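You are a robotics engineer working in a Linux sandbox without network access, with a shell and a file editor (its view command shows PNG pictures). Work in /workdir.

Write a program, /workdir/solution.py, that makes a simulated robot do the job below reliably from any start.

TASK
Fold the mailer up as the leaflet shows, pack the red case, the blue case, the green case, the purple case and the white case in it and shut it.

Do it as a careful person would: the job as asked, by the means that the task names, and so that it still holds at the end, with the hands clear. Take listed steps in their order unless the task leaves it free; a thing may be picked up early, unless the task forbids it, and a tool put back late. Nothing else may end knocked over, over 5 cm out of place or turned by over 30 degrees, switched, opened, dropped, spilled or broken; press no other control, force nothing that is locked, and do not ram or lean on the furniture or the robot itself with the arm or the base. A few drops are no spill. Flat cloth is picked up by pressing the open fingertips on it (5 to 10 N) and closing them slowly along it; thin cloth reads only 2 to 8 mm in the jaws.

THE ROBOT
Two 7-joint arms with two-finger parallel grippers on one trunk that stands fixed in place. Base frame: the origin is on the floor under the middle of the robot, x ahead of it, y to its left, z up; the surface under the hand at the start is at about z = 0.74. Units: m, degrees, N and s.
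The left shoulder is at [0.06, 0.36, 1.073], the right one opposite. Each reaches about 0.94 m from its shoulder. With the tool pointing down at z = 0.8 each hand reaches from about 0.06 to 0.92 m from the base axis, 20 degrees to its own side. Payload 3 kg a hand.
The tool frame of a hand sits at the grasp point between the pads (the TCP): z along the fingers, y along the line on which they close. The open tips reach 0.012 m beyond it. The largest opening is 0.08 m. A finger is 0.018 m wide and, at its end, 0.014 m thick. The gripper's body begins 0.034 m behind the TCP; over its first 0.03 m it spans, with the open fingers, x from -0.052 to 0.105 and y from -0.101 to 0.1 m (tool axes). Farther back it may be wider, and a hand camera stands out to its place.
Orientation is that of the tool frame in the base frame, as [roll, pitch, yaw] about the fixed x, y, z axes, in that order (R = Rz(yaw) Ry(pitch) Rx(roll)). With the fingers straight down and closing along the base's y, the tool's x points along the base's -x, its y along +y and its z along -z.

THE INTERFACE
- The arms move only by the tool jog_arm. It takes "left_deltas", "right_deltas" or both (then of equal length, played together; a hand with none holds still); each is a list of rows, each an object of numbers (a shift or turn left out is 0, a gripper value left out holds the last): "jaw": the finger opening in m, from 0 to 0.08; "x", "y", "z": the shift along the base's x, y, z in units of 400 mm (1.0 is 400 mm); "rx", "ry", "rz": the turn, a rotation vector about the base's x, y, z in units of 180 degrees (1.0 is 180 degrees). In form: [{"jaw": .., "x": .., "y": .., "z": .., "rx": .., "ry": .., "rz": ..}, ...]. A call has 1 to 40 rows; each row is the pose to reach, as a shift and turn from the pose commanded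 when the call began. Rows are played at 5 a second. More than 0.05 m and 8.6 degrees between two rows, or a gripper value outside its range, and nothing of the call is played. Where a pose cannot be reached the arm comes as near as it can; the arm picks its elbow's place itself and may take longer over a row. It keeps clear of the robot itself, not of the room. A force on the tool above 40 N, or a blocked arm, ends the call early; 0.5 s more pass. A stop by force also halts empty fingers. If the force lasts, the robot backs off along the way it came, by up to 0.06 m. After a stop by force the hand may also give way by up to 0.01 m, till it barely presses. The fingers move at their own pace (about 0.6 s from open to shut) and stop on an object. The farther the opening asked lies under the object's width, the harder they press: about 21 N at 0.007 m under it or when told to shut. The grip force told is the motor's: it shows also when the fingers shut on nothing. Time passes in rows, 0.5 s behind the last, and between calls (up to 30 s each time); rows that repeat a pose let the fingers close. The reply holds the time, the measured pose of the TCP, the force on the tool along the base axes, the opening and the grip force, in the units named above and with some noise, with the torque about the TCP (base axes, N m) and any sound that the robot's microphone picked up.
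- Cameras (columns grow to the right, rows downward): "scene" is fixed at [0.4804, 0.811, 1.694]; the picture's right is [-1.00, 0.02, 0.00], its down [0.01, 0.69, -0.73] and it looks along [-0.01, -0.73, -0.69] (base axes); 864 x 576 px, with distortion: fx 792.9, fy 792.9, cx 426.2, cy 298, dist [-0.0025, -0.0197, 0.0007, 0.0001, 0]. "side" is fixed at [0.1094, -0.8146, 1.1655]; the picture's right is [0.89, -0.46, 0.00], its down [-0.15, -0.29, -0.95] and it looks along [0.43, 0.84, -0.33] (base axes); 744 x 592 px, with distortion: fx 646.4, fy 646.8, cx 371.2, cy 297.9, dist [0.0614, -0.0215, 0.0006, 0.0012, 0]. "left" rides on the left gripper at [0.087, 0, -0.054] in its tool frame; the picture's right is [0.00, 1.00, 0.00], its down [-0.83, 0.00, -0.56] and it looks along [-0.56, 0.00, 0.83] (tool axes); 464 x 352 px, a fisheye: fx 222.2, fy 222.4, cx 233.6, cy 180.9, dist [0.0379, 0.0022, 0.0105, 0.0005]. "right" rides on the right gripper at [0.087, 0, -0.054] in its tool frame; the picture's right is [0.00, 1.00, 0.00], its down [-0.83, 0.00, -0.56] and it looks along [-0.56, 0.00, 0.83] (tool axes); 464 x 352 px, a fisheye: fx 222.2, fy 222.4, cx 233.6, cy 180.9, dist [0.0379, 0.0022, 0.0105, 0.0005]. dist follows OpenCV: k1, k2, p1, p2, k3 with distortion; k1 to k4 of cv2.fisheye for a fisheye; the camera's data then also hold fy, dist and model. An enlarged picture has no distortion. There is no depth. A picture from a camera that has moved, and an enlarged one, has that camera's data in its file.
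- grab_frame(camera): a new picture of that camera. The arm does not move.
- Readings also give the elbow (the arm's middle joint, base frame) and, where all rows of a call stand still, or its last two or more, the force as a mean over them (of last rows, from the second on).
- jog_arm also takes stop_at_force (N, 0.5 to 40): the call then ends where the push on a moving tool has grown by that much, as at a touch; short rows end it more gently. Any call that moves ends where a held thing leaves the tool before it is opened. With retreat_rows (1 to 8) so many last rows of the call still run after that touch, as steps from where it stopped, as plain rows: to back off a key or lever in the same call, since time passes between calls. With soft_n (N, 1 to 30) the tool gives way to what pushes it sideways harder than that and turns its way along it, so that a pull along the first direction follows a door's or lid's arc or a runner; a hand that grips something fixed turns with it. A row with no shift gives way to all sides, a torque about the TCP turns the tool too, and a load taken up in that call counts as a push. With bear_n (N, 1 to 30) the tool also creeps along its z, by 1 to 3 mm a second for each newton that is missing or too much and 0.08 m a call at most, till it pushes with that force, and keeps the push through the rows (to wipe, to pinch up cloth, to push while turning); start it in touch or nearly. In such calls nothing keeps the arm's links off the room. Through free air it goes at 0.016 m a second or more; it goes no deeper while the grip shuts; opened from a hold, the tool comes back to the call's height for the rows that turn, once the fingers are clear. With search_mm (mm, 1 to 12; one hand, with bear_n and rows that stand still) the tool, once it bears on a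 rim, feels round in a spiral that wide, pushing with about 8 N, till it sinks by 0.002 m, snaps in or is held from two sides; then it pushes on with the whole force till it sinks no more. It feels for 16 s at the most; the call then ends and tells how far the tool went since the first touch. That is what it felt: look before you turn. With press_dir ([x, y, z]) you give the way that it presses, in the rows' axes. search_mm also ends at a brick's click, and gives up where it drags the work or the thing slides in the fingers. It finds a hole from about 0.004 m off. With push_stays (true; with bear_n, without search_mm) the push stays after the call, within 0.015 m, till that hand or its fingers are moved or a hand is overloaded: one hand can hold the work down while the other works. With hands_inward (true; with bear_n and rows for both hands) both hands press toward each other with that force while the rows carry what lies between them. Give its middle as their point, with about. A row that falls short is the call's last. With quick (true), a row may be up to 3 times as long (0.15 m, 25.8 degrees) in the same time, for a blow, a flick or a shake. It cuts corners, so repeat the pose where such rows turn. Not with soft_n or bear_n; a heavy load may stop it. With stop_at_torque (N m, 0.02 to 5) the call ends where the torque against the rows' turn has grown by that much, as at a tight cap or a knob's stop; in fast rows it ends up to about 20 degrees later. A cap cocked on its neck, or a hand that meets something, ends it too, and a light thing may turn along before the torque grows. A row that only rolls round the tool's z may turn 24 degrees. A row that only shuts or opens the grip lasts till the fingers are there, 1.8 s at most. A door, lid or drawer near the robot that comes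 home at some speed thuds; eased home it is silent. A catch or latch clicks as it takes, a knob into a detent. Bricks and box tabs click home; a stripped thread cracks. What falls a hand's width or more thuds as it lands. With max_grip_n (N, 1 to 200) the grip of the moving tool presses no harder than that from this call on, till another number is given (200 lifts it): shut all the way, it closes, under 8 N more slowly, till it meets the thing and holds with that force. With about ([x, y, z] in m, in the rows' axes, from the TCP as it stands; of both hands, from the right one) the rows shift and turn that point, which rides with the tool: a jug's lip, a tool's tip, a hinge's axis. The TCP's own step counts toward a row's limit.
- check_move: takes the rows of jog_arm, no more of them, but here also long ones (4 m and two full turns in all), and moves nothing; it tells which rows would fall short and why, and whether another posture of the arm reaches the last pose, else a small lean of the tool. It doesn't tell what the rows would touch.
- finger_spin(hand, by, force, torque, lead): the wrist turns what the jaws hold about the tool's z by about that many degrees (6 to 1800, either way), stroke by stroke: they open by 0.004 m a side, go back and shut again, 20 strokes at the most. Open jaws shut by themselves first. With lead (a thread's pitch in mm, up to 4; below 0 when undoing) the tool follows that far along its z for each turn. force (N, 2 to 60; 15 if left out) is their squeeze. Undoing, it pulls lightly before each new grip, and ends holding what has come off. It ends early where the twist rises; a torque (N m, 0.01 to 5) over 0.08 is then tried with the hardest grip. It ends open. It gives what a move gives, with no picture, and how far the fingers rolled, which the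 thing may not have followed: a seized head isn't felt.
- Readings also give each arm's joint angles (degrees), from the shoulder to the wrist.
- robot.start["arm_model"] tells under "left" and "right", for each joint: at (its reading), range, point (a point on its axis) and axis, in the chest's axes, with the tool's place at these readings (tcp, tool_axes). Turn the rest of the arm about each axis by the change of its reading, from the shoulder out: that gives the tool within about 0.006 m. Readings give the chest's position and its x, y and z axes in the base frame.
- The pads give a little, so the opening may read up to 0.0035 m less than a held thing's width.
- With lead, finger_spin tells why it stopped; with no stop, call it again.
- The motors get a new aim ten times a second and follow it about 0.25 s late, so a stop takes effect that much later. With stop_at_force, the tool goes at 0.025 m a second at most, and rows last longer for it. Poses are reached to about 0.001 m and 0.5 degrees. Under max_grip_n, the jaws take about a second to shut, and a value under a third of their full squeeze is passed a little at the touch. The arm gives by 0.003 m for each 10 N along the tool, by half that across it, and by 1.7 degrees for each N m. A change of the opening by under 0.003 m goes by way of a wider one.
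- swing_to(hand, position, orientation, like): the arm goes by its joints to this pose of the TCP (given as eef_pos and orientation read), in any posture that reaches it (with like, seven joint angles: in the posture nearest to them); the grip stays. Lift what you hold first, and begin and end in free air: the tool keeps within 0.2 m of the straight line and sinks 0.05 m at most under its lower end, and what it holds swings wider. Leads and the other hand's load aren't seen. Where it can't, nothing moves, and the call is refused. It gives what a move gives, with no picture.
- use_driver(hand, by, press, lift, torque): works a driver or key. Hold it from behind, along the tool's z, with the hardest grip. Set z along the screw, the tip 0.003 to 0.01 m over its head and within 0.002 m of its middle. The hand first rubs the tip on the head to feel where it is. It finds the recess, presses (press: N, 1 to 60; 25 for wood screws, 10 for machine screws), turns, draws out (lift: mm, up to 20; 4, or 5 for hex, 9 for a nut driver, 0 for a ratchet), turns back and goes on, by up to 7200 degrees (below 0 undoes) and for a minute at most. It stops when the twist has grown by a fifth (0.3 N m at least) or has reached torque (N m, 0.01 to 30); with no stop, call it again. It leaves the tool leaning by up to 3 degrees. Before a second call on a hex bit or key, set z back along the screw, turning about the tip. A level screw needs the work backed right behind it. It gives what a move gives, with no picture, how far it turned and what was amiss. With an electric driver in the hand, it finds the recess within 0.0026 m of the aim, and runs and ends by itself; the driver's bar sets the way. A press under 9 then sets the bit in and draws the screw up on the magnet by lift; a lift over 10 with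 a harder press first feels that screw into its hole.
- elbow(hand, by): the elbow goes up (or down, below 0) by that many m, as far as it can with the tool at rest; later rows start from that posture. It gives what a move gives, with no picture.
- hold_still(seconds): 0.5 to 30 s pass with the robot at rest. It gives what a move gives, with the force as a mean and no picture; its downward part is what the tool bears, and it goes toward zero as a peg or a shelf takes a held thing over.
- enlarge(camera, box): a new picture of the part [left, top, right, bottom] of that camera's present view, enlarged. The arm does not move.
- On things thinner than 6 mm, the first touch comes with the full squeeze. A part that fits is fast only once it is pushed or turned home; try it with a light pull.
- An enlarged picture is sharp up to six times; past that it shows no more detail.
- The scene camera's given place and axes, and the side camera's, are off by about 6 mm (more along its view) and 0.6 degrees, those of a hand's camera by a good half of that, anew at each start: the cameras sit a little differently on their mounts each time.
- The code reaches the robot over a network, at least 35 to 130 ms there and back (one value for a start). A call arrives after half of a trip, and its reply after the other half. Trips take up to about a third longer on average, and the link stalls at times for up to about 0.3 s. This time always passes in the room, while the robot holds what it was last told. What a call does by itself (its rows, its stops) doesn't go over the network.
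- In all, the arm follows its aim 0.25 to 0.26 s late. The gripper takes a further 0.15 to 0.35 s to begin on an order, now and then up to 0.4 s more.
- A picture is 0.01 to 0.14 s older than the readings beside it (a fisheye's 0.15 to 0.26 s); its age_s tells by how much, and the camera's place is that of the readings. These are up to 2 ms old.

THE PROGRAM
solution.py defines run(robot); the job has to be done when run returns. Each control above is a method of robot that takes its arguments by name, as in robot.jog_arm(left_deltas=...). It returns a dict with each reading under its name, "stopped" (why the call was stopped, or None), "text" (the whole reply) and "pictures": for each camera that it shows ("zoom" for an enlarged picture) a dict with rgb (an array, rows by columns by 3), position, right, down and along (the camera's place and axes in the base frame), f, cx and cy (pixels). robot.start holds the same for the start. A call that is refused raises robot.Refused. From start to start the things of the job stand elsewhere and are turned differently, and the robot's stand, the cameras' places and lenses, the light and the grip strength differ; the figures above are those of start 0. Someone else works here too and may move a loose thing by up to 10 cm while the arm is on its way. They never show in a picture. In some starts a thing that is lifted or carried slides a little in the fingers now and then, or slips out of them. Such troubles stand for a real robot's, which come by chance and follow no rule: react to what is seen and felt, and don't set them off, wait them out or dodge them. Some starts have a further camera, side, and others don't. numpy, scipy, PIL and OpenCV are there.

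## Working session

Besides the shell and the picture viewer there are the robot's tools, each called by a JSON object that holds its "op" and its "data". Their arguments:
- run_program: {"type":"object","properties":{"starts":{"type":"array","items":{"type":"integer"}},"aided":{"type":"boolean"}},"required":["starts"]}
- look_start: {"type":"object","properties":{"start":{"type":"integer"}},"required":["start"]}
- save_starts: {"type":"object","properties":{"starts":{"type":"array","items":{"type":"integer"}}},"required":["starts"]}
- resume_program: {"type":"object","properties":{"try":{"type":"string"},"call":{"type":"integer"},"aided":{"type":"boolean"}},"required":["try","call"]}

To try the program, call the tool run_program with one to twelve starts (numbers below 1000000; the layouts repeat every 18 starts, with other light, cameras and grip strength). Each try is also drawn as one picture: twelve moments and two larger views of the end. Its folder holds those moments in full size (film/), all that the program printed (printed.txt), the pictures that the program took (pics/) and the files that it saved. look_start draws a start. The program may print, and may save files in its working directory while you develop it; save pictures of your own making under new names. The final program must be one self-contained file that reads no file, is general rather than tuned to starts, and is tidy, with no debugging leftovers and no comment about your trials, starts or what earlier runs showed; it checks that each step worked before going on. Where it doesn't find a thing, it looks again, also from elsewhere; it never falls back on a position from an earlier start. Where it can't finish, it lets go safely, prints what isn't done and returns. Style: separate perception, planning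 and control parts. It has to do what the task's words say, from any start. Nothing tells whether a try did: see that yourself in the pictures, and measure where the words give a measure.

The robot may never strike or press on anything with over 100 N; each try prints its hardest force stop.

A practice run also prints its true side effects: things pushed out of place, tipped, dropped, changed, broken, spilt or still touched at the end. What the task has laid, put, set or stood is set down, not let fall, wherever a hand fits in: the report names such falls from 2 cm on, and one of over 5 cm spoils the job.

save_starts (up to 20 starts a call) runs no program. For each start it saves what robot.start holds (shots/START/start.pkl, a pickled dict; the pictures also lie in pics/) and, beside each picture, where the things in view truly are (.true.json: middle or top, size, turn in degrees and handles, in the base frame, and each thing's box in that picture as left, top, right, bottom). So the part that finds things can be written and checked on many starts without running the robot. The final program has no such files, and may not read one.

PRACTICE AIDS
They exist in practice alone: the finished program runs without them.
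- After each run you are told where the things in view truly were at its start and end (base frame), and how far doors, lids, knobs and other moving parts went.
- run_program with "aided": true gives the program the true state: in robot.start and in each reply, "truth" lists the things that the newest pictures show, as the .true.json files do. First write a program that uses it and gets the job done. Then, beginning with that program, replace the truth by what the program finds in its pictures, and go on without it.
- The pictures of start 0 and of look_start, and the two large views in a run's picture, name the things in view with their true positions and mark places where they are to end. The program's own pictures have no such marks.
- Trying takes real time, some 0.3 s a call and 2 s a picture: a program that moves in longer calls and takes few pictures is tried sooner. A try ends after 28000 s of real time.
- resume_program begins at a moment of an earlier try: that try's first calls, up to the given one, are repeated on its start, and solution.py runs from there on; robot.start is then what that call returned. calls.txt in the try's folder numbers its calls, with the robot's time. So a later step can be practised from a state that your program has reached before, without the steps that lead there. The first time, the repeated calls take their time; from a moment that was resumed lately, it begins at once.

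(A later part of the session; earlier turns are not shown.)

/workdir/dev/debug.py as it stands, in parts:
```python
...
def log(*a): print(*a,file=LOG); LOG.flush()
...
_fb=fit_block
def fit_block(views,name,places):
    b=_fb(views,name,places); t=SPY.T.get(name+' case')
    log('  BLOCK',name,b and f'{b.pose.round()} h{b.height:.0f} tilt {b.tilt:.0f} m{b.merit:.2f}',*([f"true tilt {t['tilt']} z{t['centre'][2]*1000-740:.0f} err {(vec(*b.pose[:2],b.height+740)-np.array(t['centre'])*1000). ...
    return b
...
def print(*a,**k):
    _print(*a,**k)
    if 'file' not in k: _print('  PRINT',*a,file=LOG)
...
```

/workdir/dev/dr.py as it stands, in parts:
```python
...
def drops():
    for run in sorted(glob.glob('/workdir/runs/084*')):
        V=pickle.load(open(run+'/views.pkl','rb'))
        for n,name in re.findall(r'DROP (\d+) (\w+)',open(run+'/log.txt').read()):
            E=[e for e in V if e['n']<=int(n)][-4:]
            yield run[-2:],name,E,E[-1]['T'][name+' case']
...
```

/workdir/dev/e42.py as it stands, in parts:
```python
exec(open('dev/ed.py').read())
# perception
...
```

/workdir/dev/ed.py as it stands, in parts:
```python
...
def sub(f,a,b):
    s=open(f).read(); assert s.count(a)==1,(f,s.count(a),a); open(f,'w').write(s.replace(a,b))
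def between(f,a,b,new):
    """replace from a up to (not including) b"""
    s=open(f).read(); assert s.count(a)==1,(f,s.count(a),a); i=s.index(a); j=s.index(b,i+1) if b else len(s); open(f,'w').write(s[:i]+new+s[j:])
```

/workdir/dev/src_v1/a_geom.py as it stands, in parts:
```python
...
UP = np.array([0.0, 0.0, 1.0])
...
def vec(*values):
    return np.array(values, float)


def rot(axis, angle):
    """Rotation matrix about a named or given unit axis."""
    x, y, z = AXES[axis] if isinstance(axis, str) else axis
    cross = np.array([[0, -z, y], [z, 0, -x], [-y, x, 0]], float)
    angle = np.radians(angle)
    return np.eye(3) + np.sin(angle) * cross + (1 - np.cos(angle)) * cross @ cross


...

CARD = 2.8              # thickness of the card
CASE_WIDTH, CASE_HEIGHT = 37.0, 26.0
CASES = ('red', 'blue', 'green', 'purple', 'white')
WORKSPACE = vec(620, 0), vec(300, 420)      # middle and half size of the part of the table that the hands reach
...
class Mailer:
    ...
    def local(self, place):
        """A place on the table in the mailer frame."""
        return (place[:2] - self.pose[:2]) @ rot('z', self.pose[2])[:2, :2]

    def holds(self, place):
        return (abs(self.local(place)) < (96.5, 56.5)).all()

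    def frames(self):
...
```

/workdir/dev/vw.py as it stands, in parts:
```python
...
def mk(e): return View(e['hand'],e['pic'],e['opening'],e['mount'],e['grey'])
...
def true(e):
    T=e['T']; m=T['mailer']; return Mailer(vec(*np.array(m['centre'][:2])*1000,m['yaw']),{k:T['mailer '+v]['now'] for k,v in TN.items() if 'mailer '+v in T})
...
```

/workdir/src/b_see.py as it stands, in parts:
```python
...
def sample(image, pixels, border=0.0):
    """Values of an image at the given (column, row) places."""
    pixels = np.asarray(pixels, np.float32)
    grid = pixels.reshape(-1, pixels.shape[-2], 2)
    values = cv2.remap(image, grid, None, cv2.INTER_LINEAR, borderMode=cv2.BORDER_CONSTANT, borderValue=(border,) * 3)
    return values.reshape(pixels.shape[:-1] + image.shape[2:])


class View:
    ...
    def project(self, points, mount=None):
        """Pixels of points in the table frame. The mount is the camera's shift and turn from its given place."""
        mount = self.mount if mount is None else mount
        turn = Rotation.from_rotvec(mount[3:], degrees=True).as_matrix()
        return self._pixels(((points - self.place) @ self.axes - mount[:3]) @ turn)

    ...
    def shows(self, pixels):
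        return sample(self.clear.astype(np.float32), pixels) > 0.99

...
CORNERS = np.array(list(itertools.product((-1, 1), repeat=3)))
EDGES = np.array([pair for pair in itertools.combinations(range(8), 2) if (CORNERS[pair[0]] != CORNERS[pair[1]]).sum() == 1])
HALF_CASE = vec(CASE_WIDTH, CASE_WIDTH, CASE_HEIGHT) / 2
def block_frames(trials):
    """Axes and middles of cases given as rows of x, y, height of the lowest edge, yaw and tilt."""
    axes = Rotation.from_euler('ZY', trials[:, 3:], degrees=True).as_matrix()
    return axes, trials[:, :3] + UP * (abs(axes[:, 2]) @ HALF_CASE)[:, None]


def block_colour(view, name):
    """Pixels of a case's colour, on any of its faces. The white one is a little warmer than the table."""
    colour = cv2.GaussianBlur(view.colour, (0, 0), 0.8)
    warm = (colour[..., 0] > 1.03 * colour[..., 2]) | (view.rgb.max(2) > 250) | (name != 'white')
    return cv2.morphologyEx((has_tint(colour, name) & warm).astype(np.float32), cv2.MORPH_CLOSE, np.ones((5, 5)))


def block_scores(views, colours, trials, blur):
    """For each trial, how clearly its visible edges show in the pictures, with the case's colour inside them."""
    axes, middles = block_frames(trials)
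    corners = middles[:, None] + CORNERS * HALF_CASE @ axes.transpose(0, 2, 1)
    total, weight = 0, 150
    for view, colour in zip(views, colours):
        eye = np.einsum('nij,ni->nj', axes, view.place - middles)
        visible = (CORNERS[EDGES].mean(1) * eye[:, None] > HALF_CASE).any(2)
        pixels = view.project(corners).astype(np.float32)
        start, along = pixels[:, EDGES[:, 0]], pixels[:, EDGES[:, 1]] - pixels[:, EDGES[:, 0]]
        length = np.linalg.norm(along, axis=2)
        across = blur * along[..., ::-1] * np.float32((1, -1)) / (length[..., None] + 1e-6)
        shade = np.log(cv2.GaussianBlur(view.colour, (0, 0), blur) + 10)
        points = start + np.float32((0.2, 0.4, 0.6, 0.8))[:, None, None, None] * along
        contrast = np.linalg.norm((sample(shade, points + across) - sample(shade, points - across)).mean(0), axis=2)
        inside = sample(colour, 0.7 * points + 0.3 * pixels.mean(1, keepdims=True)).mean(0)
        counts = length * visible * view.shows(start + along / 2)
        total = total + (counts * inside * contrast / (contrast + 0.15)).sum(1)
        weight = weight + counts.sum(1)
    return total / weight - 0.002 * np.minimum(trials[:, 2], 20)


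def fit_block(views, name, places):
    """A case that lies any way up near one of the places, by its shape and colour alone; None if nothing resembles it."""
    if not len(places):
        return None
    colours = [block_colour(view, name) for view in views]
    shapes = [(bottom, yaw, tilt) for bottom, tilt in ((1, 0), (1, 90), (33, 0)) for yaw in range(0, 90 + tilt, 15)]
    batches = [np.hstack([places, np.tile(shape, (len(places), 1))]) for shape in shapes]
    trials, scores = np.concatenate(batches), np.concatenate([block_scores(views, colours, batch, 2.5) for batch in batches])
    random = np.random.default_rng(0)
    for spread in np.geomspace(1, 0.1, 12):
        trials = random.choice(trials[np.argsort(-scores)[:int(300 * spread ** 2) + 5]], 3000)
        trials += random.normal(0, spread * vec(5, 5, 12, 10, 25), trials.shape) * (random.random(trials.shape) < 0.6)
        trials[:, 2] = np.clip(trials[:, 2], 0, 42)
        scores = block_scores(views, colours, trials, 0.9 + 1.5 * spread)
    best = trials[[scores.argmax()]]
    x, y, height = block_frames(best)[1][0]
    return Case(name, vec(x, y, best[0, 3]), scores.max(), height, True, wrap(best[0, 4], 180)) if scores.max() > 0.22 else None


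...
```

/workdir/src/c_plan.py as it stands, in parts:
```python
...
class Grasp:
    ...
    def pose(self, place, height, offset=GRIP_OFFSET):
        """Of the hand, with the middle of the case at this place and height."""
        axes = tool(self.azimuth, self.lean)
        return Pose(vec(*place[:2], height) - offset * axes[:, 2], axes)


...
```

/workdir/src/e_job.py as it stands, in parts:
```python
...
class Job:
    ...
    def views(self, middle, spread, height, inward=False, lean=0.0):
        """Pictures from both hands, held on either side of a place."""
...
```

```bash
cd /workdir && sed -n 160,225p src/b_see.py; cat dev/dr.py dev/blk4.py dev/vw.py lg
```

```text
        return sample(mask, (pixels[:, None] + normals[:, None] * np.array(offsets)[:, None] + 0.5) * 2 - 0.5) > 0

    normals[covered([1.0])[:, 0]] *= -1
    inner, outer = covered([-0.8, -2.5]), covered([0.9, 2, 3.5, 5])
    offsets = np.arange(-reach - 2, reach + 2.1, 0.5)
    lines = pixels[:, None] + normals[:, None] * offsets[:, None]
    usable = np.flatnonzero(inner.all(1) & ~outer.any(1) & view.shows(lines[:, abs(offsets) < 4]).all(1))
    if not len(usable):
        return usable, normals[usable], pixels[usable], 0
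    lines, normals = lines[usable], normals[usable]
    brown = sum(sample(view.brown, lines + along[usable, None] * k) for k in (-1, 0, 1)) / 3
    drop = -ndimage.gaussian_filter1d(brown, 1.5, axis=1, order=1)
    inside, outside = np.roll(brown, 4, 1), np.roll(brown, -4, 1)
    good = (inside > 0.2) & (inside < 0.95) & (abs(outside) < 0.2) & (abs(offsets) <= reach) & view.shows(lines)
    merit = np.where(good, drop * (1 - 0.5 * (offsets / reach) ** 2), 0)
    rows, peak = np.arange(len(usable)), np.clip(merit.argmax(1), 1, len(offsets) - 2)
    before, top, after = (drop[rows, peak + k] for k in (-1, 0, 1))
    fine = np.clip((after - before) / (2 * np.maximum(2 * top - before - after, 1e-6)), -1, 1)
    edges = lines[rows, peak] + normals * fine[:, None] * 0.5
    found = merit[rows, peak] > 0.015
    return usable[found], normals[found], edges[found], len(usable)


@dataclass
class Fit:
    mailer: Mailer
    mounts: dict
    matched: float          # share of the expected outline that was found in its place
    spread: np.ndarray      # standard deviations of x, y and yaw


def fit_mailer(views, guess, loose=None, calibrate=False, reaches=(12, 8, 5, 3, 3)):
    """Fits the mailer's outline to the pictures. `loose` tells for each uncertain fold how far off it may be.

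    With `calibrate`, the cameras' mounts are fitted too."""
    loose = loose or {}
    hands = sorted({view.hand for view in views}) if calibrate else []
    mounts = {view.hand: view.mount for view in views}
    prior = np.concatenate([guess.pose, [guess.folds.get(name, 0) for name in loose], np.zeros(6 * len(hands)), [-0.3]])
    leeway = np.concatenate([[30, 30, 15], list(loose.values()), *[[3.5, 3.5, 4, 0.35, 0.35, 0.35]] * len(hands), [0.1]])

    def unpack(x):
        fitted = x[3 + len(loose):-1].reshape(-1, 6)
        return guess.moved(x[:3], dict(zip(loose, x[3:]))), {**mounts, **dict(zip(hands, fitted))}

    def misfit(x, matches):
        mailer, mount = unpack(x)
        points = RIMS.of(mailer)[0]
        return np.concatenate([((view.project(points[index], mount[view.hand]) - edges) * normals).sum(1) + x[-1]
                               for view, (index, normals, edges, _) in zip(views, matches)])

    x = prior.copy()
    for reach in reaches:
        mailer, mount = unpack(x)
        for view in views:
            view.mount = mount[view.hand]
        matches = [match_edges(view, mailer, reach) for view in views]
        errors = misfit(x, matches)
        slopes = np.stack([(misfit(x + 0.01 * step, matches) - errors) / 0.01 for step in np.eye(len(x))], 1)
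        step = np.zeros(len(x))
        for width in np.geomspace(reach, reach / 4, 5):
            weights = 0.3 / (1 + ((errors + slopes @ step) / width) ** 2) ** 2
            normal = slopes.T * weights @ slopes + np.diag(leeway ** -2.0)
            step = -np.linalg.solve(normal, slopes.T * weights @ errors + (x - prior) / leeway ** 2)
        x = x + step
    expected = sum(match[3] for match in matches)
from vw import *
import re
def drops():
    for run in sorted(glob.glob('/workdir/runs/084*')):
        V=pickle.load(open(run+'/views.pkl','rb'))
        for n,name in re.findall(r'DROP (\d+) (\w+)',open(run+'/log.txt').read()):
            E=[e for e in V if e['n']<=int(n)][-4:]
            yield run[-2:],name,E,E[-1]['T'][name+' case']
if __name__=='__main__':
    ims=[]
    for run,name,E,t in drops():
        c=np.array(t['centre'])*1000-740*UP
        W=sorted((mk(e) for e in E),key=lambda w:np.linalg.norm(w.place-c))
        for w in W[:2]:
            ims.append(np.clip(cv2.getRectSubPix(w.colour,(100,100),tuple(map(float,w.project(c[None,None])[0,0])))[...,::-1],0,255).astype(np.uint8))
    cv2.imwrite('/workdir/v/m.png',cv2.resize(np.vstack([np.hstack(ims[i:i+10]) for i in range(0,60,10)]),None,fx=1.4,fy=1.4))
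from dr import *
import time
for run,name,E,t in list(drops())[int(sys.argv[1])::2]:
    c=np.array(t['centre'])*1000-740*UP; W=[mk(e) for e in E]; t0=time.time()
    b=fit_block(W,name,c[:2]+(40,-30),130); t1=time.time()-t0
    o=f"{run} {name} {t['tilt']} z{c[2]:.0f} in={true(E[-1]).holds(c)} "+(f'err {(vec(*b.pose[:2],b.height)-c).round()} tilt {b.tilt:.0f} m {b.merit:.2f}' if b else 'None')+f' {t1:.1f}s'
    w=min(W,key=lambda w:np.linalg.norm(w.place-c)); b=fit_block([w],name,c[:2]+(4,-3),25)
    o+=' | one: '+(f'err {(vec(*b.pose[:2],b.height)-c).round()} tilt {b.tilt:.0f} m {b.merit:.2f}' if b else 'None')
    r=find_cases(W,[name],c[:2],110).get(name); o+=' | ring '+(f'{(r.pose[:2]-c[:2]).round()} {r.merit:.2f}' if r else '-')
    if name=='white':
        f=[fit_block(W,name,c[:2]+d,50) for d in ((-110,0),(110,0),(0,110),(0,-110))]; o+=' | false '+str([round(x.merit,2) for x in f if x])
    print(o,flush=True)
from load import *
def views(run):
    d=glob.glob('/workdir/runs/'+run+'*')[0]; return pickle.load(open(d+'/views.pkl','rb'))
def mk(e): return View(e['hand'],e['pic'],e['opening'],e['mount'],e['grey'])
TN={'front wall':'front wall','wall top':'wall top','inner wall':'inner wall','back wall':'back wall','lid':'lid','flap':'lid flap'}
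for _s,_w in ((1,'right'),(-1,'left')):
    TN.update({f'side{_s:+}':_w+' side',f'front ear{_s:+}':_w+' front ear',f'back ear{_s:+}':_w+' back ear',f'wing{_s:+}':_w+' lid wing'})
def true(e):
    T=e['T']; m=T['mailer']; return Mailer(vec(*np.array(m['centre'][:2])*1000,m['yaw']),{k:T['mailer '+v]['now'] for k,v in TN.items() if 'mailer '+v in T})
if __name__=='__main__':
    V=views(sys.argv[1]); ns=[int(x) for x in sys.argv[2:]]
    if not ns: print([(e['n'],e['hand'][0]) for e in V])
    else: mont([e['pic']['rgb'] for e in V if e['n'] in ns],2 if len(ns)<5 else 3,'../v/m.png',1.5 if len(ns)<3 else 1.2 if len(ns)<5 else 1)
#!/bin/bash
# lg run [stage-regex] : log of stages; lg run : summary
for d in /workdir/runs/$1*; do echo "== $(basename $d)"
if [ -z "$2" ]; then grep -E '^#### (FAILED|END|CRASH)|PRINT|  mailer|TRUE|passed its|blocked|leant|out of reach|OOR|heard: .*thud|^ *File|Error' $d/log.txt | cut -c1-200
else awk -v p="^#### ($2) " '/^####/{on=($0~p)} on' $d/log.txt | grep -vE "${3:-travel|_cross|lift:}" | sed -E "s/stopped in row ([0-9]+) .*held thing left.*/LEFT\1/" | cut -c1-170; fi; done
```

```bash
cd /workdir && for s in 64 66 68; do echo == $s; awk '/^#### 7/{on=1} on' runs/092_start$s/log.txt | grep -E 'BLOCK|DROP|PRINT|TRUE|move_case|lower_case|####' | grep -v OOR | cut -c1-190 | awk '/DROP/{c=0} {c++} c<34' | head -120 | tail -75; done
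```

```text
== 64
#### 7 packing the cases (call 247, 587 s)
251 598s move_case<move_case |l 489,156.7,23.0 F0,-0,0 j52.2/0 r[ 1  1 10] t0 | 
252 599s grip<move_case |l 489,156.8,23.0 F-0,-0,0 j36.3/27 r[ 2  0 10] t0 | 
253 601s move_case<move_case |l 488,157.5,70.8 F0,-1,-1 j36.3/27 r[ 2  0 10] t0 | 
254 603s move_case<move_case |l 475,27.7,74.6 F0,0,-0 j36.3/27 r[ 1  0 10] t0 | 
255 605s lower_case<move_case |l 475,28.0,30.7 F0,0,-1 j36.3/27 r[ 1  0 10] t0 | 
256 607s lower_case<move_case |l 475,28.7,26.0 F-1,-0,0 j36.3/27 r[ 2  0 10] t0 |  touch
258 610s release_case<move_case |l 475,26.6,84.3 F-0,-0,-0 j44.5/0 r[ 2  2 68] t0 | 
265 624s move_case<carry |l 718,179.8,22.4 F-0,-0,0 j52.2/0 b[1 0 9] t0 | 
266 625s grip<move_case |l 718,179.8,22.2 F-0,0,-0 j36.3/27 b[1 0 9] t0 | 
267 629s move_case<carry |l 514,85.8,73.1 F0,1,-1 j36.3/27 b[2 0 9] t0 | 
268 630s grip<move_case |l 514,85.9,73.1 F0,0,-0 j60.5/0 r[ 53 -46  57] t0 | 
270 633s release_case<move_case |l 514,85.1,84.9 F1,-1,1 j44.2/0 r[ 53 -45  69] t0 | 
  DROP blue
  BLOCK blue [490. 175.  10.] h13 tilt 0 m0.65 true tilt 180 z13 err [ 0. -0.  0.] at [-193.   -8.]
  PRINT Looking again: forced drop
283 658s move_case<move_case |l 788,207.4,22.8 F0,0,1 j52.0/0 g[ 1  0 10] t0 | 
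284 659s grip<move_case |l 788,207.0,22.9 F0,-0,0 j36.5/27 g[ 1  0 10] t0 | 
285 661s move_case<move_case |l 787,206.7,70.9 F1,-0,0 j36.5/27 g[ 1  0 10] t0 | 
286 666s move_case<move_case |l 520,26.5,74.7 F0,-0,-0 j36.5/27 g[ 1  0 10] t0 | 
287 668s lower_case<move_case |l 520,26.8,30.6 F-1,-1,-0 j36.5/28 g[ 1  0 10] t0 | 
288 670s lower_case<move_case |l 520,26.8,25.7 F0,0,1 j36.5/27 g[ 1  0 10] t0 |  touch
290 673s release_case<move_case |l 519,26.3,85.3 F1,0,1 j44.5/0 g[ 0  1 69] t0 | 
297 687s move_case<move_case |r 495,-231.5,22.3 F0,-0,-0 j52.0/0 p[0 3 9] t0 | 
298 689s grip<move_case |r 495,-231.6,22.3 F-0,0,0 j36.6/27 p[1 0 9] t0 | 
299 690s move_case<move_case |r 494,-232.5,69.5 F-0,0,-0 j36.6/27 p[1 0 8] t0 | 
300 693s move_case<move_case |r 514,-65.9,72.5 F-0,0,-0 j36.6/27 p[1 0 9] t0 | 
301 695s lower_case<move_case |r 514,-66.5,29.7 F0,0,0 j36.6/27 p[1 0 9] t0 | 
302 697s lower_case<move_case |r 514,-66.2,25.0 F0,1,1 j36.6/27 p[1 0 9] t0 |  touch
304 700s release_case<move_case |r 514,-67.2,83.9 F-0,0,0 j44.4/0 p[ 2  1 68] t0 | 
311 713s move_case<carry |r 821,-175.5,22.2 F-0,0,0 j52.0/0 w[-1  0  9] t0 | 
312 715s grip<move_case |r 821,-175.5,22.2 F0,0,0 j36.9/27 w[-1  0  9] t0 | 
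313 721s move_case<carry |r 472,-106.0,72.6 F-0,-0,-1 j36.9/27 w[-1  0 10] t0 | 
314 722s grip<move_case |r 472,-106.1,72.7 F-0,0,-0 j60.3/0 w[-1 18 52] t90 | 
316 725s release_case<move_case |r 474,-105.6,83.9 F0,0,-1 j44.5/0 w[ 0 18 63] t90 | 
  DROP white
  BLOCK white [472. -95.  82.] h33 tilt -53 m0.41 true tilt 90 z21 err [-2. -7. 12.] at [ 70. -13.]
  PRINT Looking again: forced drop
327 749s move_case<move_case |r 472,-94.7,42.4 F0,0,-0 j51.8/0 w[-2  7 21] t90 | 
328 755s grip<move_case |r 471,-95.0,42.3 F0,0,-0 j28.5/26 w[-2  1 20] t90 |  M501.0,-15.0,-98 t0
329 756s move_case<move_case |r 472,-96.6,89.4 F-0,-0,-1 j28.5/27 w[-2  1 20] t91 | s+=88 M501.0,-17.0,-98 t3
330 758s move_case<move_case |r 433,-186.3,74.8 F0,-1,-1 j28.5/27 w[-2  1 21] t91 |  M451.0,-104.0,-90 t3
331 760s lower_case<move_case |r 433,-186.2,42.5 F-0,-0,-0 j28.5/27 w[-2  1 21] t90 | s+=91 M451.0,-103.0,-90 t0 touch
332 762s move_case<move_case |r 471,-95.3,91.3 F-0,-0,-2 j28.5/28 w[-2  2 20] t91 | s+=88 M500.0,-16.0,-98 t3
333 764s lower_case<move_case |r 471,-94.8,47.2 F0,-0,-0 j28.9/27 w[-2  1 20] t91 |  M500.0,-15.0,-98 t1
334 766s lower_case<move_case |r 472,-94.8,42.5 F0,1,-0 j28.6/27 w[-2  1 21] t90 | s+=90 touch
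336 770s release_case<move_case |r 471,-95.0,84.8 F-0,-0,0 j43.6/0 w[-2  1 64] t90 | 
  BLOCK white [473. -87.  80.] h29 tilt 54 m0.44 true tilt 90 z21 err [-1.  7.  8.] at [ 76. -13.]
  PRINT Looking again: something was in the way of the case
347 794s move_case<move_case |r 473,-87.6,38.2 F-1,-0,-0 j51.7/0 w[-2 -6 17] t90 | 
348 800s grip<move_case |r 473,-87.7,38.2 F0,-0,-0 j28.9/27 w[-1  1 17] t90 |  M507.0,-9.0,-101 t0
349 802s move_case<move_case |r 473,-87.9,85.3 F-1,0,-2 j28.9/27 w[-1  1 16] t90 | s+=88 M506.0,-10.0,-100 t3
350 803s move_case<move_case |r 435,-177.6,75.1 F0,0,-2 j28.9/27 w[-2  1 16] t91 |  M454.0,-95.0,-90 t3
351 806s lower_case<move_case |r 434,-177.5,38.0 F-0,-0,-0 j28.9/26 w[-1  2 17] t90 | s+=91 M453.0,-95.0,-90 t0 touch
353 808s release_case<move_case |r 435,-177.0,85.0 F0,-1,0 j43.6/0 w[-1  1 64] t90 | 
  BLOCK white [ 434. -170.   82.] h27 tilt 55 m0.43 true tilt 90 z21 err [-2.  6.  6.] at [168. -42.]
361 827s move_case<move_case |l 489,175.1,22.3 F0,1,0 j52.1/0 b[-1  0  9] t180 | 
362 829s grip<move_case |l 489,175.1,22.3 F-0,-0,0 j38.0/27 b[-1  0  9] t180 | 
363 830s move_case<move_case |l 490,173.6,69.9 F0,1,0 j38.0/27 b[-1  0  9] t180 | 
364 832s move_case<move_case |l 562,138.3,70.4 F-0,0,-0 j38.0/27 b[-1  0  8] t180 | 
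365 834s lower_case<move_case |l 561,138.2,27.1 F0,0,0 j38.0/27 b[-1  0  9] t180 | 
366 836s lower_case<move_case |l 562,137.9,22.6 F1,0,0 j37.8/27 b[ 0  0 10] t180 |  touch
368 839s release_case<move_case |l 561,137.3,85.3 F0,-1,0 j43.9/0 b[ 0  1 72] t180 | 
  BLOCK blue [562. 138.  -5.] h13 tilt -1 m0.67 true tilt 180 z13 err [ 0. -0.  0.] at [-160.   40.]
376 858s move_case<move_case |l 570,136.4,28.2 F0,-1,-0 j51.9/0 b[ 0  1 17] t180 | 
377 860s grip<move_case |l 570,136.4,28.0 F0,0,0 j36.7/27 b[ 0  0 17] t180 | 
378 862s move_case<move_case |l 570,138.1,77.5 F0,-0,1 j36.7/27 b[ 0  0 16] t180 | 
379 864s move_case<move_case |l 552,138.4,84.9 F2,1,-0 j36.5/27 b[ 0  0 17] t119 | 
== 66
#### 7 packing the cases (call 302, 730 s)
308 744s move_case<move_case |l 715,365.7,21.8 F-0,-1,-0 j51.8/0 r[2 0 9] t0 | 
309 746s grip<move_case |l 715,365.8,21.8 F0,-0,-0 j36.2/34 r[2 1 9] t0 | 
310 747s move_case<move_case |l 715,365.8,70.1 F0,0,0 j36.2/34 r[2 0 8] t0 | 
311 751s move_case<move_case |l 534,150.8,73.2 F-0,0,-1 j36.2/34 r[2 0 8] t0 | 
312 753s lower_case<move_case |l 534,151.4,30.0 F-0,1,0 j36.2/34 r[2 1 9] t0 | 
313 755s lower_case<move_case |l 534,150.7,24.9 F0,2,0 j36.2/34 r[1 0 9] t0 |  touch
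315 758s release_case<move_case |l 534,151.7,84.0 F1,-0,-0 j44.2/0 r[ 1  0 68] t0 | 
322 773s move_case<move_case |l 802,304.0,22.3 F0,0,-0 j52.0/0 b[ 2 -1  9] t0 | 
323 774s grip<move_case |l 802,304.0,22.4 F0,0,0 j36.2/34 b[2 0 9] t0 | 
324 776s move_case<move_case |l 802,303.9,70.2 F-0,0,-0 j36.2/34 b[2 0 9] t0 | 
325 780s move_case<move_case |l 488,152.5,72.5 F0,-0,-0 j36.2/34 b[ 2  0 10] t0 | 
326 782s lower_case<move_case |l 488,152.5,30.5 F-0,-1,-1 j36.2/34 b[ 1  0 10] t0 | 
327 784s lower_case<move_case |l 488,152.5,25.3 F0,0,1 j36.2/33 b[1 0 9] t0 |  touch
329 787s release_case<move_case |l 488,152.7,85.5 F-0,-1,0 j44.4/0 b[ 1  0 70] t0 | 
336 801s move_case<carry |l 502,310.1,21.7 F0,-0,-1 j52.2/0 g[1 0 9] t0 | 
337 802s grip<move_case |l 502,310.1,21.8 F-0,0,-0 j36.6/34 g[1 0 9] t0 | 
338 806s move_case<carry |l 504,191.9,72.9 F0,0,-1 j36.6/34 g[0 0 9] t0 | 
339 808s grip<move_case |l 504,191.8,72.9 F0,0,-0 j60.1/0 g[ 0 -6 32] t58 | 
341 811s release_case<move_case |l 505,192.6,85.1 F0,-0,-0 j44.2/0 g[ 1 -7 44] t58 | 
  DROP green
  BLOCK green [503. 185.  85.] h42 tilt -45 m0.50 true tilt 58 z41 err [-1. -1.  1.] at [-80.  -5.]
  PRINT Looking again: forced drop
353 837s move_case<move_case |l 504,185.5,51.0 F0,-0,0 j51.8/0 g[ 0  1 10] t58 | 
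354 839s grip<move_case |l 504,185.5,50.7 F-0,0,0 j25.5/34 g[ 0  1 22] t92 | 
355 840s move_case<move_case |l 503,185.9,99.9 F1,0,-0 j25.5/34 g[-1  0 22] t92 | 
356 842s move_case<move_case |l 505,273.1,75.3 F0,1,-0 j25.5/34 g[-1  1 22] t92 | 
357 844s lower_case<move_case |l 507,273.1,41.9 F-0,0,1 j25.5/34 g[-1  1 22] t92 |  touch
358 846s move_case<move_case |l 503,185.4,100.0 F0,-0,-0 j25.5/34 g[-1  1 22] t92 | 
359 848s lower_case<move_case |l 504,185.3,79.0 F0,0,-0 j25.5/34 g[ 0  1 22] t92 |  touch
361 851s release_case<move_case |l 503,185.8,85.8 F-1,0,-0 j43.8/0 g[-2  0 65] t90 | 
  BLOCK green [505. 187.  81.] h25 tilt 77 m0.34 true tilt 90 z21 err [0. 1. 4.] at [-80.  -4.]
  PRINT Looking again: something was in the way of the case
372 875s move_case<move_case |l 505,187.2,34.4 F1,1,0 j51.6/0 g[ 0 -1 13] t90 | 
373 881s grip<move_case |l 505,187.3,34.3 F-0,-0,-0 j28.6/34 g[-1 -1 13] t90 | s-=90 M493.0,105.0,-99 t0
374 882s move_case<move_case |l 504,187.6,82.8 F-0,0,-1 j28.6/34 g[-2 -1 13] t90 | 
375 884s move_case<move_case |l 434,273.2,74.1 F0,-1,-2 j28.6/34 g[-1 -1 13] t90 |  M434.0,190.0,-90 t0
376 887s lower_case<move_case |l 434,272.6,34.1 F0,-0,1 j28.6/34 g[-2 -2 13] t90 |  touch
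378 890s release_case<move_case |l 433,273.4,84.5 F-1,-0,0 j43.7/0 g[-2 -3 63] t90 | 
  BLOCK green [435. 267.  90.] h23 tilt -78 m0.41 true tilt 90 z21 err [-0. -4.  2.] at [-161.  -77.]
387 909s move_case<carry |r 651,-107.6,22.4 F1,0,1 j52.0/0 p[ 0 -1  9] t0 | 
388 911s grip<move_case |r 651,-107.5,22.0 F0,-0,0 j35.9/34 p[1 0 9] t0 | 
389 916s move_case<carry |r 508,18.9,73.2 F1,0,0 j35.9/34 p[0 0 8] t0 | 
390 918s grip<move_case |r 508,18.8,73.2 F0,0,-0 j60.3/0 p[ 0  0 60] t0 | 
392 920s release_case<move_case |r 508,18.9,85.3 F-1,0,-0 j44.5/0 p[ 0  0 72] t0 | 
  DROP purple
  BLOCK purple [507.  19.  76.] h13 tilt 0 m0.67 true tilt 0 z13 err [-1. -0.  0.] at [88.  5.]
  PRINT Looking again: forced drop
404 949s move_case<move_case |l 435,267.1,32.4 F0,0,0 j51.7/0 g[ 0  4 11] t90 | 
405 955s grip<move_case |l 435,267.2,32.3 F-0,0,-0 j29.2/34 g[ 0 -1 10] t90 |  M435.0,184.0,-90 t0
406 956s move_case<move_case |l 435,267.9,79.5 F0,-1,-0 j29.2/34 g[ 0 -2 10] t90 | 
407 960s move_case<move_case |l 433,-68.7,73.9 F-0,-0,-1 j29.2/34 g[ 0 -1 11] t90 |  M351.0,-68.0,180 t1
408 963s lower_case<move_case |l 435,-69.3,32.5 F1,1,0 j29.2/34 g[ 0 -2 10] t90 | bw=35 touch
410 966s release_case<move_case |l 434,-68.6,84.6 F-0,-0,0 j44.1/0 g[ -3  -9 -11] t131 |  M407.0,-65.0,169 t58
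  BLOCK green None
419 984s move_case<move_case |r 506,19.9,22.5 F1,1,-0 j51.8/0 p[ 1 -2  9] t0 | 
420 986s grip<move_case |r 506,19.9,22.6 F-0,0,-0 j36.3/34 p[ 1  0 10] t0 | 
421 987s move_case<move_case |r 507,19.9,71.2 F-0,-1,0 j36.3/34 p[1 0 9] t0 | 
422 990s move_case<move_case |r 523,-59.9,71.1 F1,0,-0 j36.3/34 p[0 0 9] t0 | 
423 993s lower_case<move_case |r 524,-59.6,27.4 F-0,0,-1 j36.3/34 p[1 0 9] t0 | 
424 995s lower_case<move_case |r 524,-59.7,22.4 F1,-0,-1 j36.3/34 p[1 0 9] t0 |  touch
426 998s release_case<move_case |r 523,-60.2,84.3 F-0,-0,0 j44.3/0 p[ 0  0 71] t0 | 
  BLOCK green None
#### FAILED the green case was not found
  PRINT FAILED the green case was not found
  TRUE clicks 2 fw=89 wt=81 iw=98 bw=24 l=0 f=69 s+=91 fe+=90 be+=95 w+=94 s-=90 fe-=90 be-=97 w-=95 | r[ 181.   47. -676.]t90 b[ 212.  -48. -681.]t180 g[ 205.   15. -681.]t0 p[-147.   71.  
== 68
#### 7 packing the cases (call 240, 581 s)
244 593s move_case<move_case |l 617,111.3,21.9 F-0,-0,0 j51.5/0 r[ 1 -1  9] t0 | 
245 595s grip<move_case |l 617,111.3,22.0 F-0,0,-0 j36.2/26 r[0 0 9] t0 | 
246 597s move_case<move_case |l 617,111.2,70.5 F0,-0,-1 j36.2/26 r[0 0 9] t0 | 
247 600s move_case<move_case |l 473,-56.0,73.4 F0,0,-0 j36.2/25 r[1 0 8] t1 | 
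248 603s lower_case<move_case |l 473,-55.7,30.0 F0,-0,-1 j36.2/26 r[1 0 9] t0 | 
249 605s lower_case<move_case |l 473,-56.3,25.0 F1,-0,-0 j36.2/27 r[0 0 9] t0 |  touch
251 608s release_case<move_case |l 473,-55.8,84.6 F1,-0,0 j44.4/0 r[ 0  0 69] t0 | 
258 622s move_case<move_case |l 728,83.1,22.7 F-1,-1,0 j51.9/0 b[ 0  0 10] t0 | 
259 624s grip<move_case |l 728,83.2,22.4 F-0,-0,0 j36.2/26 b[0 0 9] t0 | 
260 625s move_case<move_case |l 728,83.9,70.2 F0,-0,-0 j36.2/26 b[0 0 9] t0 | 
261 629s move_case<move_case |l 428,-55.4,74.4 F0,0,-1 j36.2/26 b[0 0 9] t0 | 
262 632s lower_case<move_case |l 429,-56.1,30.0 F-0,0,-1 j36.2/26 b[0 0 9] t0 | 
263 634s lower_case<move_case |l 429,-56.1,25.4 F0,0,-1 j36.2/26 b[0 0 9] t0 |  touch
265 637s release_case<move_case |l 428,-55.7,85.7 F0,-0,-0 j44.4/0 b[-1  0 70] t0 | 
272 652s move_case<move_case |l 456,107.2,22.1 F1,0,0 j51.7/0 g[0 0 9] t0 | 
273 654s grip<move_case |l 456,107.2,22.0 F0,-0,0 j36.5/25 g[0 0 9] t0 | 
274 655s move_case<move_case |l 455,107.4,70.7 F0,1,-0 j36.5/25 g[1 0 9] t0 | 
275 658s move_case<move_case |l 472,-148.3,73.3 F-1,0,0 j36.5/25 g[1 0 9] t0 | 
276 661s lower_case<move_case |l 471,-148.4,29.3 F0,0,-1 j36.5/26 g[0 0 9] t0 | 
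277 663s lower_case<move_case |l 472,-148.2,24.7 F-0,-0,1 j36.5/26 g[1 0 9] t0 |  touch
279 666s release_case<move_case |l 472,-147.9,86.0 F0,-1,-0 j44.5/0 g[ 1  0 70] t0 | 
286 679s move_case<carry |r 664,-278.3,22.8 F0,0,-1 j52.1/0 p[ 1 -1 10] t0 | 
287 681s grip<move_case |r 664,-278.4,23.0 F-0,0,0 j36.3/26 p[ 1  0 10] t0 | 
288 686s move_case<carry |r 421,-181.9,74.0 F0,-0,-0 j36.3/26 p[1 0 9] t0 | 
289 688s grip<move_case |r 421,-181.9,74.1 F0,-0,0 j60.5/0 p[-2 23 53] t90 | 
291 690s release_case<move_case |r 421,-181.9,85.2 F0,-0,1 j44.2/0 p[-2 23 64] t90 | 
  DROP purple
  BLOCK purple [ 417. -163.   87.] h30 tilt -54 m0.40 true tilt 90 z21 err [ 1. -4.  9.] at [ 58. -29.]
  PRINT Looking again: forced drop
302 714s move_case<move_case |r 416,-162.9,51.0 F0,0,0 j52.0/0 p[ 0  4 30] t90 |  touch
  BLOCK purple [ 416. -162.   88.] h31 tilt -52 m0.40 true tilt 90 z21 err [-1. -3. 10.] at [ 58. -27.]
  PRINT Looking again: something was in the way of the fingers
313 737s move_case<move_case |r 416,-161.0,50.5 F-1,0,1 j52.1/0 p[-1  2 29] t90 |  touch
  BLOCK purple [ 416. -162.   88.] h32 tilt -52 m0.41 true tilt 90 z21 err [-0. -3. 11.] at [ 58. -29.]
  PRINT Looking again: something was in the way of the fingers
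325 761s move_case<move_case |r 416,-161.4,52.8 F1,-1,1 j52.1/0 p[-2  0 32] t90 |  touch
  BLOCK purple [ 417. -163.   86.] h31 tilt -48 m0.41 true tilt 90 z21 err [ 1. -4. 10.] at [ 57. -29.]
  PRINT Looking again: something was in the way of the fingers
336 783s move_case<move_case |r 417,-163.3,50.5 F-0,-1,1 j52.1/0 p[ 2  4 29] t90 |  touch
  BLOCK purple [ 415. -162.   89.] h31 tilt -49 m0.40 true tilt 90 z21 err [-1. -3. 10.] at [ 58. -29.]
  PRINT Looking again: something was in the way of the fingers
348 806s move_case<move_case |r 416,-162.1,52.5 F0,-1,2 j51.9/0 p[-3 -1 31] t90 |  touch
  BLOCK purple [ 416. -161.   88.] h31 tilt -51 m0.41 true tilt 90 z21 err [-1. -2. 10.] at [ 58. -28.]
  PRINT Looking again: something was in the way of the fingers
359 828s move_case<move_case |r 416,-161.3,50.4 F0,0,1 j51.7/0 p[ 0  2 29] t90 |  touch
  BLOCK purple [ 415. -161.   89.] h31 tilt -52 m0.41 true tilt 90 z21 err [-1. -2. 10.] at [ 58. -29.]
  PRINT Looking again: something was in the way of the fingers
371 851s move_case<move_case |r 416,-161.5,52.9 F-0,0,0 j52.0/0 p[-3 -1 32] t90 |  touch
  BLOCK purple [ 415. -161.   95.] h31 tilt -47 m0.39 true tilt 90 z21 err [-2. -2. 10.] at [ 58. -28.]
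  PRINT Looking again: something was in the way of the fingers
383 873s move_case<move_case |r 416,-161.2,53.1 F1,0,1 j51.8/0 p[-2 -1 32] t90 |  touch
  BLOCK purple [ 416. -161.   86.] h32 tilt -50 m0.40 true tilt 90 z21 err [-1. -2. 11.] at [ 58. -28.]
  PRINT Looking again: something was in the way of the fingers
394 895s move_case<move_case |r 416,-161.3,50.6 F-0,0,2 j52.1/0 p[ 0  2 30] t90 |  touch
  BLOCK purple [ 417. -162.   88.] h31 tilt -52 m0.41 true tilt 90 z21 err [ 1. -3. 10.] at [ 58. -29.]
  PRINT Looking again: something was in the way of the fingers
405 920s move_case<move_case |r 417,-162.3,50.4 F0,-0,2 j52.2/0 p[ 1  3 29] t90 |  touch
  BLOCK purple [ 415. -162.   93.] h31 tilt -50 m0.41 true tilt 90 z21 err [-1. -3. 10.] at [ 58. -28.]
  PRINT Looking again: something was in the way of the fingers
```

```bash
cd /workdir && grep -n "def holding" -A2 dev/src_v1/d_ctrl.py | tail -4; grep -hE "grip<move_case" runs/0{7,8,9}*/log.txt | grep -oE "j[0-9.]+/[0-9]+" | awk -F'[j/]' '$3>12{printf "%.1f\n",int($2*2)/2}' | sort -n | uniq -c | tr '\n' ';'
cat > dev/e43.py <<'EOF'
exec(open('dev/ed.py').read())
between(B,'def block_scores(','def fit_block(','''def block_scores(views, colours, mailer, trials, blur):
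    """For each trial, how clearly its edges show in the pictures, with the case's colour inside them."""
    axes, middles = block_frames(trials)
    corners = middles[:, None] + CORNERS * HALF_CASE @ axes.transpose(0, 2, 1)
    shares = np.float32((0.2, 0.4, 0.6, 0.8))[:, None, None, None]
    spots = corners[:, EDGES[:, 0]] * (1 - shares) + corners[:, EDGES[:, 1]] * shares
    total, weight = 0, 150
    for view, colour in zip(views, colours):
        eye = np.einsum('nij,ni->nj', axes, view.place - middles)
        facing = (CORNERS[EDGES].mean(1) * eye[:, None] > HALF_CASE).any(2)
        pixels = view.project(corners).astype(np.float32)
        start, along = pixels[:, EDGES[:, 0]], pixels[:, EDGES[:, 1]] - pixels[:, EDGES[:, 0]]
        length = np.linalg.norm(along, axis=2)
        across = blur * along[..., ::-1] * np.float32((1, -1)) / (length[..., None] + 1e-6)
        shade = np.log(cv2.GaussianBlur(view.colour, (0, 0), blur) + 10)
        points = start + shares * along
        visible = ~mailer.hides(spots, view.place)
        steps = (sample(shade, points + across) - sample(shade, points - across)) * visible[..., None]
        contrast = np.linalg.norm(steps.sum(0), axis=2) / np.maximum(visible.sum(0), 1)
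        inside = (sample(colour, 0.7 * points + 0.3 * pixels.mean(1, keepdims=True)) * visible).mean(0)
        counts = length * facing * view.shows(start + along / 2)
        total = total + (counts * inside * contrast / (contrast + 0.15)).sum(1)
        weight = weight + (counts * visible.mean(0)).sum(1)
    return total / weight - 0.002 * np.minimum(trials[:, 2], 20)


''')
sub(B,'def fit_block(views, name, places):','def fit_block(views, mailer, name, places):')
sub(B,'block_scores(views, colours, batch, 2.5)','block_scores(views, colours, mailer, batch, 2.5)')
sub(B,'block_scores(views, colours, trials, 0.9','block_scores(views, colours, mailer, trials, 0.9')
sub(A,'''        return (place[:2] - self.pose[:2]) @ rot('z', self.pose[2])[:2, :2]

    def holds(self, place):
        return (abs(self.local(place)) < (96.5, 56.5)).all()
''','''        return (place[..., :2] - self.pose[:2]) @ rot('z', self.pose[2])[:2, :2]

    def holds(self, place):
        return (abs(self.local(place)) < (96.5, 56.5)).all(-1)

    def hides(self, points, eye):
        """Which points lie behind a standing wall, seen from the eye."""
        wall_top = WALL_HEIGHT if self.folds.get('front wall', 0) > 80 else 0
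        over = points + (eye - points) * np.clip((wall_top - points[..., 2:]) / (eye[2] - points[..., 2:]), 0, 1)
        return self.holds(points) != self.holds(over)
''')
sub(A,"CARD = 2.8              # thickness of the card\n","CARD = 2.8              # thickness of the card\nWALL_HEIGHT = 39.0\n")
sub(J,"fit_block(views, name,","fit_block(views, self.mailer, name,")
s=open('dev/debug.py').read().replace("def fit_block(views,name,places):\n    b=_fb(views,name,places)","def fit_block(views,mailer,name,places):\n    b=_fb(views,mailer,name,places)"); open('dev/debug.py','w').write(s)
EOF
cat dev/ed.py dev/load.py; cp -r src dev/src_092; python3 dev/e43.py
cat > dev/blk5.py <<'EOF'
from dr import *
import time
def more():
    for run in sorted(glob.glob('/workdir/runs/09[2-9]*')):
        V=pickle.load(open(run+'/views.pkl','rb')); n=0; seen=set()
        for l in open(run+'/log.txt'):
            if l[0].isdigit(): n=int(l.split()[0])
            m=re.match(r'  BLOCK (\w+) .* at (\[.*\])',l)
            if m:
                E=[e for e in V if e['n']<=n+2][-4:]; t=E[-1]['T'][m[1]+' case']; M=true(E[-1]); c=M.local(np.array(t['centre'])*1000)
                key=(m[1],*(c/8).round(),round(t['tilt']/10))
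                if key not in seen and abs(c[0])<135 and abs(c[1])<90: seen.add(key); yield run[-2:],m[1],E,t
if __name__=='__main__':
  for run,name,E,t in (list(drops())+list(more()))[int(sys.argv[1])::int(sys.argv[2])]:
    c=np.array(t['centre'])*1000-740*UP; W=[mk(e) for e in E]; t0=time.time(); M=true(E[-1])
    P=np.moveaxis(np.mgrid[-130:131:6,-130:131:6],0,-1).reshape(-1,2); P=P[np.hypot(*P.T)<130]+c[:2]+(40,-30)
    b=fit_block(W,M,name,P); t1=time.time()-t0
    print(f"{run} {name} {t['tilt']} z{c[2]:.0f} at {M.local(c).round()} "+(f'err {(vec(*b.pose[:2],b.height)-c).round()} tilt {b.tilt:.0f} m {b.merit:.2f}' if b else 'None')+f' {t1:.1f}s',flush=True)
EOF
cd dev; nproc; for i in 0 1 2; do python3 blk5.py $i 3 > /tmp/b$i.txt 2>&1 & done; wait; cat /tmp/b[012].txt | sort
```

```text
--
535:    def holding():
536-        return abs(hand.opening - CASE_WIDTH + 1) < 3.5
537-
      1 25.5;      2 28.0;     13 28.5;      1 29.0;      7 35.5;    221 36.0;     73 36.5;      1 37.0;      1 38.0;B,C,D,J,A='src/b_see.py','src/c_plan.py','src/d_ctrl.py','src/e_job.py','src/a_geom.py'
def sub(f,a,b):
    s=open(f).read(); assert s.count(a)==1,(f,s.count(a),a); open(f,'w').write(s.replace(a,b))
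def between(f,a,b,new):
    """replace from a up to (not including) b"""
    s=open(f).read(); assert s.count(a)==1,(f,s.count(a),a); i=s.index(a); j=s.index(b,i+1) if b else len(s); open(f,'w').write(s[:i]+new+s[j:])
import glob,pickle,sys,os
sys.path.insert(0,'/workdir/dev')
from mont import mont
exec(''.join(open(f).read() for f in sorted(glob.glob('/workdir/src/[a-e]_*.py'))))
np.set_printoptions(precision=2,suppress=True,linewidth=200)
def overlay(v,m,match=None,z=2):
    im=cv2.resize(v.picture['rgb'],None,fx=z,fy=z,interpolation=cv2.INTER_CUBIC)
    cs,_=cv2.findContours(cv2.resize(v.clear.astype(np.uint8),None,fx=z,fy=z,interpolation=0),cv2.RETR_LIST,1); cv2.drawContours(im,cs,-1,(0,0,255),1)
    if m is not None:
        cs,_=cv2.findContours(v.silhouette(m,z),cv2.RETR_LIST,1); cv2.drawContours(im,cs,-1,(255,0,0),1)
    if match is not None:
        for e in match[2]: cv2.circle(im,tuple(np.round((e+.5)*z-.5).astype(int).tolist()),1,(0,255,0),-1)
    return im
2
64 blue 90 z21 at [-62.  24.] err [-0.  0.  0.] tilt 87 m 0.52 8.6s
64 green 90 z18 at [-123.   44.] err [-1.  0.  1.] tilt -89 m 0.51 12.6s
64 purple 90 z18 at [162. -31.] err [-1.  0.  1.] tilt 90 m 0.46 11.7s
64 red 5 z52 at [-100.   18.] err [-0. -1. -1.] tilt 8 m 0.55 12.1s
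64 white 90 z18 at [121.   6.] err [-1. -2.  1.] tilt -88 m 0.42 11.3s
64 white 90 z21 at [ 71. -15.] err [-0. -2. -1.] tilt -89 m 0.50 9.9s
64 white 90 z21 at [ 82. -16.] err [-2.  1.  0.] tilt 88 m 0.52 10.6s
64 white 90 z21 at [ 82. -21.] err [-2.  2. -1.] tilt 88 m 0.50 12.3s
65 blue 180 z13 at [-165.   -4.] err [-0. -1.  0.] tilt -0 m 0.59 12.6s
65 blue 90 z21 at [-36. -18.] err [ 4. -1. -0.] tilt 80 m 0.41 9.5s
65 green 90 z21 at [-58. -14.] err [ 0. -5.  2.] tilt -67 m 0.43 10.7s
65 purple 90 z21 at [69.  7.] err [ 1.  1. -1.] tilt 83 m 0.35 11.2s
65 red 90 z18 at [-115.   62.] err [ 0. -1.  1.] tilt -88 m 0.57 10.7s
65 white 90 z18 at [143.  39.] err [ 1. -1.  1.] tilt 90 m 0.42 10.3s
66 blue 2 z51 at [-119.  -16.] err [ 0.  1. -1.] tilt 2 m 0.54 13.6s
66 green 58 z41 at [-80.  -5.] err [-0.  0. -1.] tilt -62 m 0.50 9.0s
66 green 90 z18 at [-158.   78.] err [ 1. -0.  1.] tilt -89 m 0.58 13.4s
66 green 90 z21 at [-79.  -4.] err [-0.  0.  4.] tilt 79 m 0.41 10.2s
66 purple 90 z21 at [55. -2.] err [-2.  1.  0.] tilt 78 m 0.42 12.0s
66 red 90 z18 at [-138.    3.] err [1. 0. 1.] tilt -88 m 0.63 12.3s
66 white 90 z18 at [170. -10.] err [-0. -1.  1.] tilt 90 m 0.46 10.5s
68 blue 90 z21 at [-56.  14.] err [ 1. -1.  2.] tilt -79 m 0.38 11.1s
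68 green 180 z13 at [-168.   37.] err [1. 2. 0.] tilt 0 m 0.58 10.7s
68 purple 90 z18 at [158.   2.] err [-3.  0.  1.] tilt 89 m 0.51 11.1s
68 purple 90 z21 at [ 57. -27.] err [-1. -4.  9.] tilt -51 m 0.44 7.4s
68 purple 90 z21 at [ 57. -28.] err [ 0. -4.  9.] tilt -54 m 0.43 8.8s
68 red 3 z52 at [-94.   7.] err [-0.  0. -2.] tilt 3 m 0.58 13.3s
68 white 180 z13 at [178.  62.] err [-1.  1.  0.] tilt -1 m 0.53 12.2s
69 blue 3 z51 at [-102.  -13.] err [-0.  0. -1.] tilt -0 m 0.57 14.3s
69 green 90 z18 at [-124.  -12.] err [ 0. -1.  1.] tilt -89 m 0.52 13.3s
69 purple 90 z21 at [61. 27.] err [-0.  0.  1.] tilt 86 m 0.45 11.0s
69 red 3 z52 at [-91.   1.] err [-0. -0. -2.] tilt 4 m 0.57 12.2s
69 white 0 z13 at [143. 239.] err [-3. -0.  0.] tilt -0 m 0.42 14.4s
71 blue 2 z51 at [-115.  -20.] err [-0. -2. -2.] tilt 10 m 0.54 14.0s
71 green 90 z18 at [-127.   49.] err [ 1. -1.  1.] tilt -89 m 0.51 10.0s
71 purple 90 z21 at [52. 18.] err [4. 3. 6.] tilt 51 m 0.33 12.6s
71 red 90 z18 at [-135.  -30.] err [1. 1. 1.] tilt -89 m 0.58 8.3s
71 white 90 z21 at [ 65. -22.] err [-2.  3.  9.] tilt 60 m 0.40 11.9s
```

```bash
cd /workdir/dev && cat > blk6.py <<'EOF'
from blk5 import *
ims=[]
for run,name,E,t in (list(drops())+list(more())):
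    c=np.array(t['centre'])*1000-740*UP; M=true(E[-1]); q=M.local(c).round()
    if (run,name,q[0],q[1]) not in (('68','purple',57,-28),('71','purple',52,18),('71','white',65,-22),('65','green',-58,-14)): continue
    W=[mk(e) for e in E]; row=[]
    cols=[block_colour(v,name) for v in W]
    T=np.array([(c[0],c[1],c[2]-18.5,y,90) for y in range(0,180,3)]); s=block_scores(W,cols,M,T,1.05); tr=T[[s.argmax()]]; print(run,name,tr,s.max())
    ax,mid=block_frames(tr); co=mid[:,None]+CORNERS*HALF_CASE@ax.transpose(0,2,1)
    for w in W:
        p=w.project(c[None,None])[0,0]; im=np.clip(cv2.getRectSubPix(w.colour,(90,90),tuple(map(float,p)))[...,::-1]*1.2,0,255).astype(np.uint8); im=cv2.resize(im,None,fx=3,fy=3,interpolation=cv2.INTER_CUBIC)
        for x in (w.project(co)[0]-p+45)*3: cv2.circle(im,tuple(x.astype(int).tolist()),2,(0,255,255),-1)
        row.append(im)
    ims.append(np.hstack(row))
cv2.imwrite('/workdir/v/m.png',np.vstack(ims))
EOF
python3 blk6.py
```

```text
65 green [[448.  110.    2.5  81.   90. ]] 0.36233877836917583
71 purple [[523.  -47.    2.5  48.   90. ]] 0.3002308204702385
71 white [[484.  -62.    2.5  87.   90. ]] 0.3584071240151027
68 purple [[ 416.  -159.     2.5   78.    90. ]] 0.3922094004766542
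```

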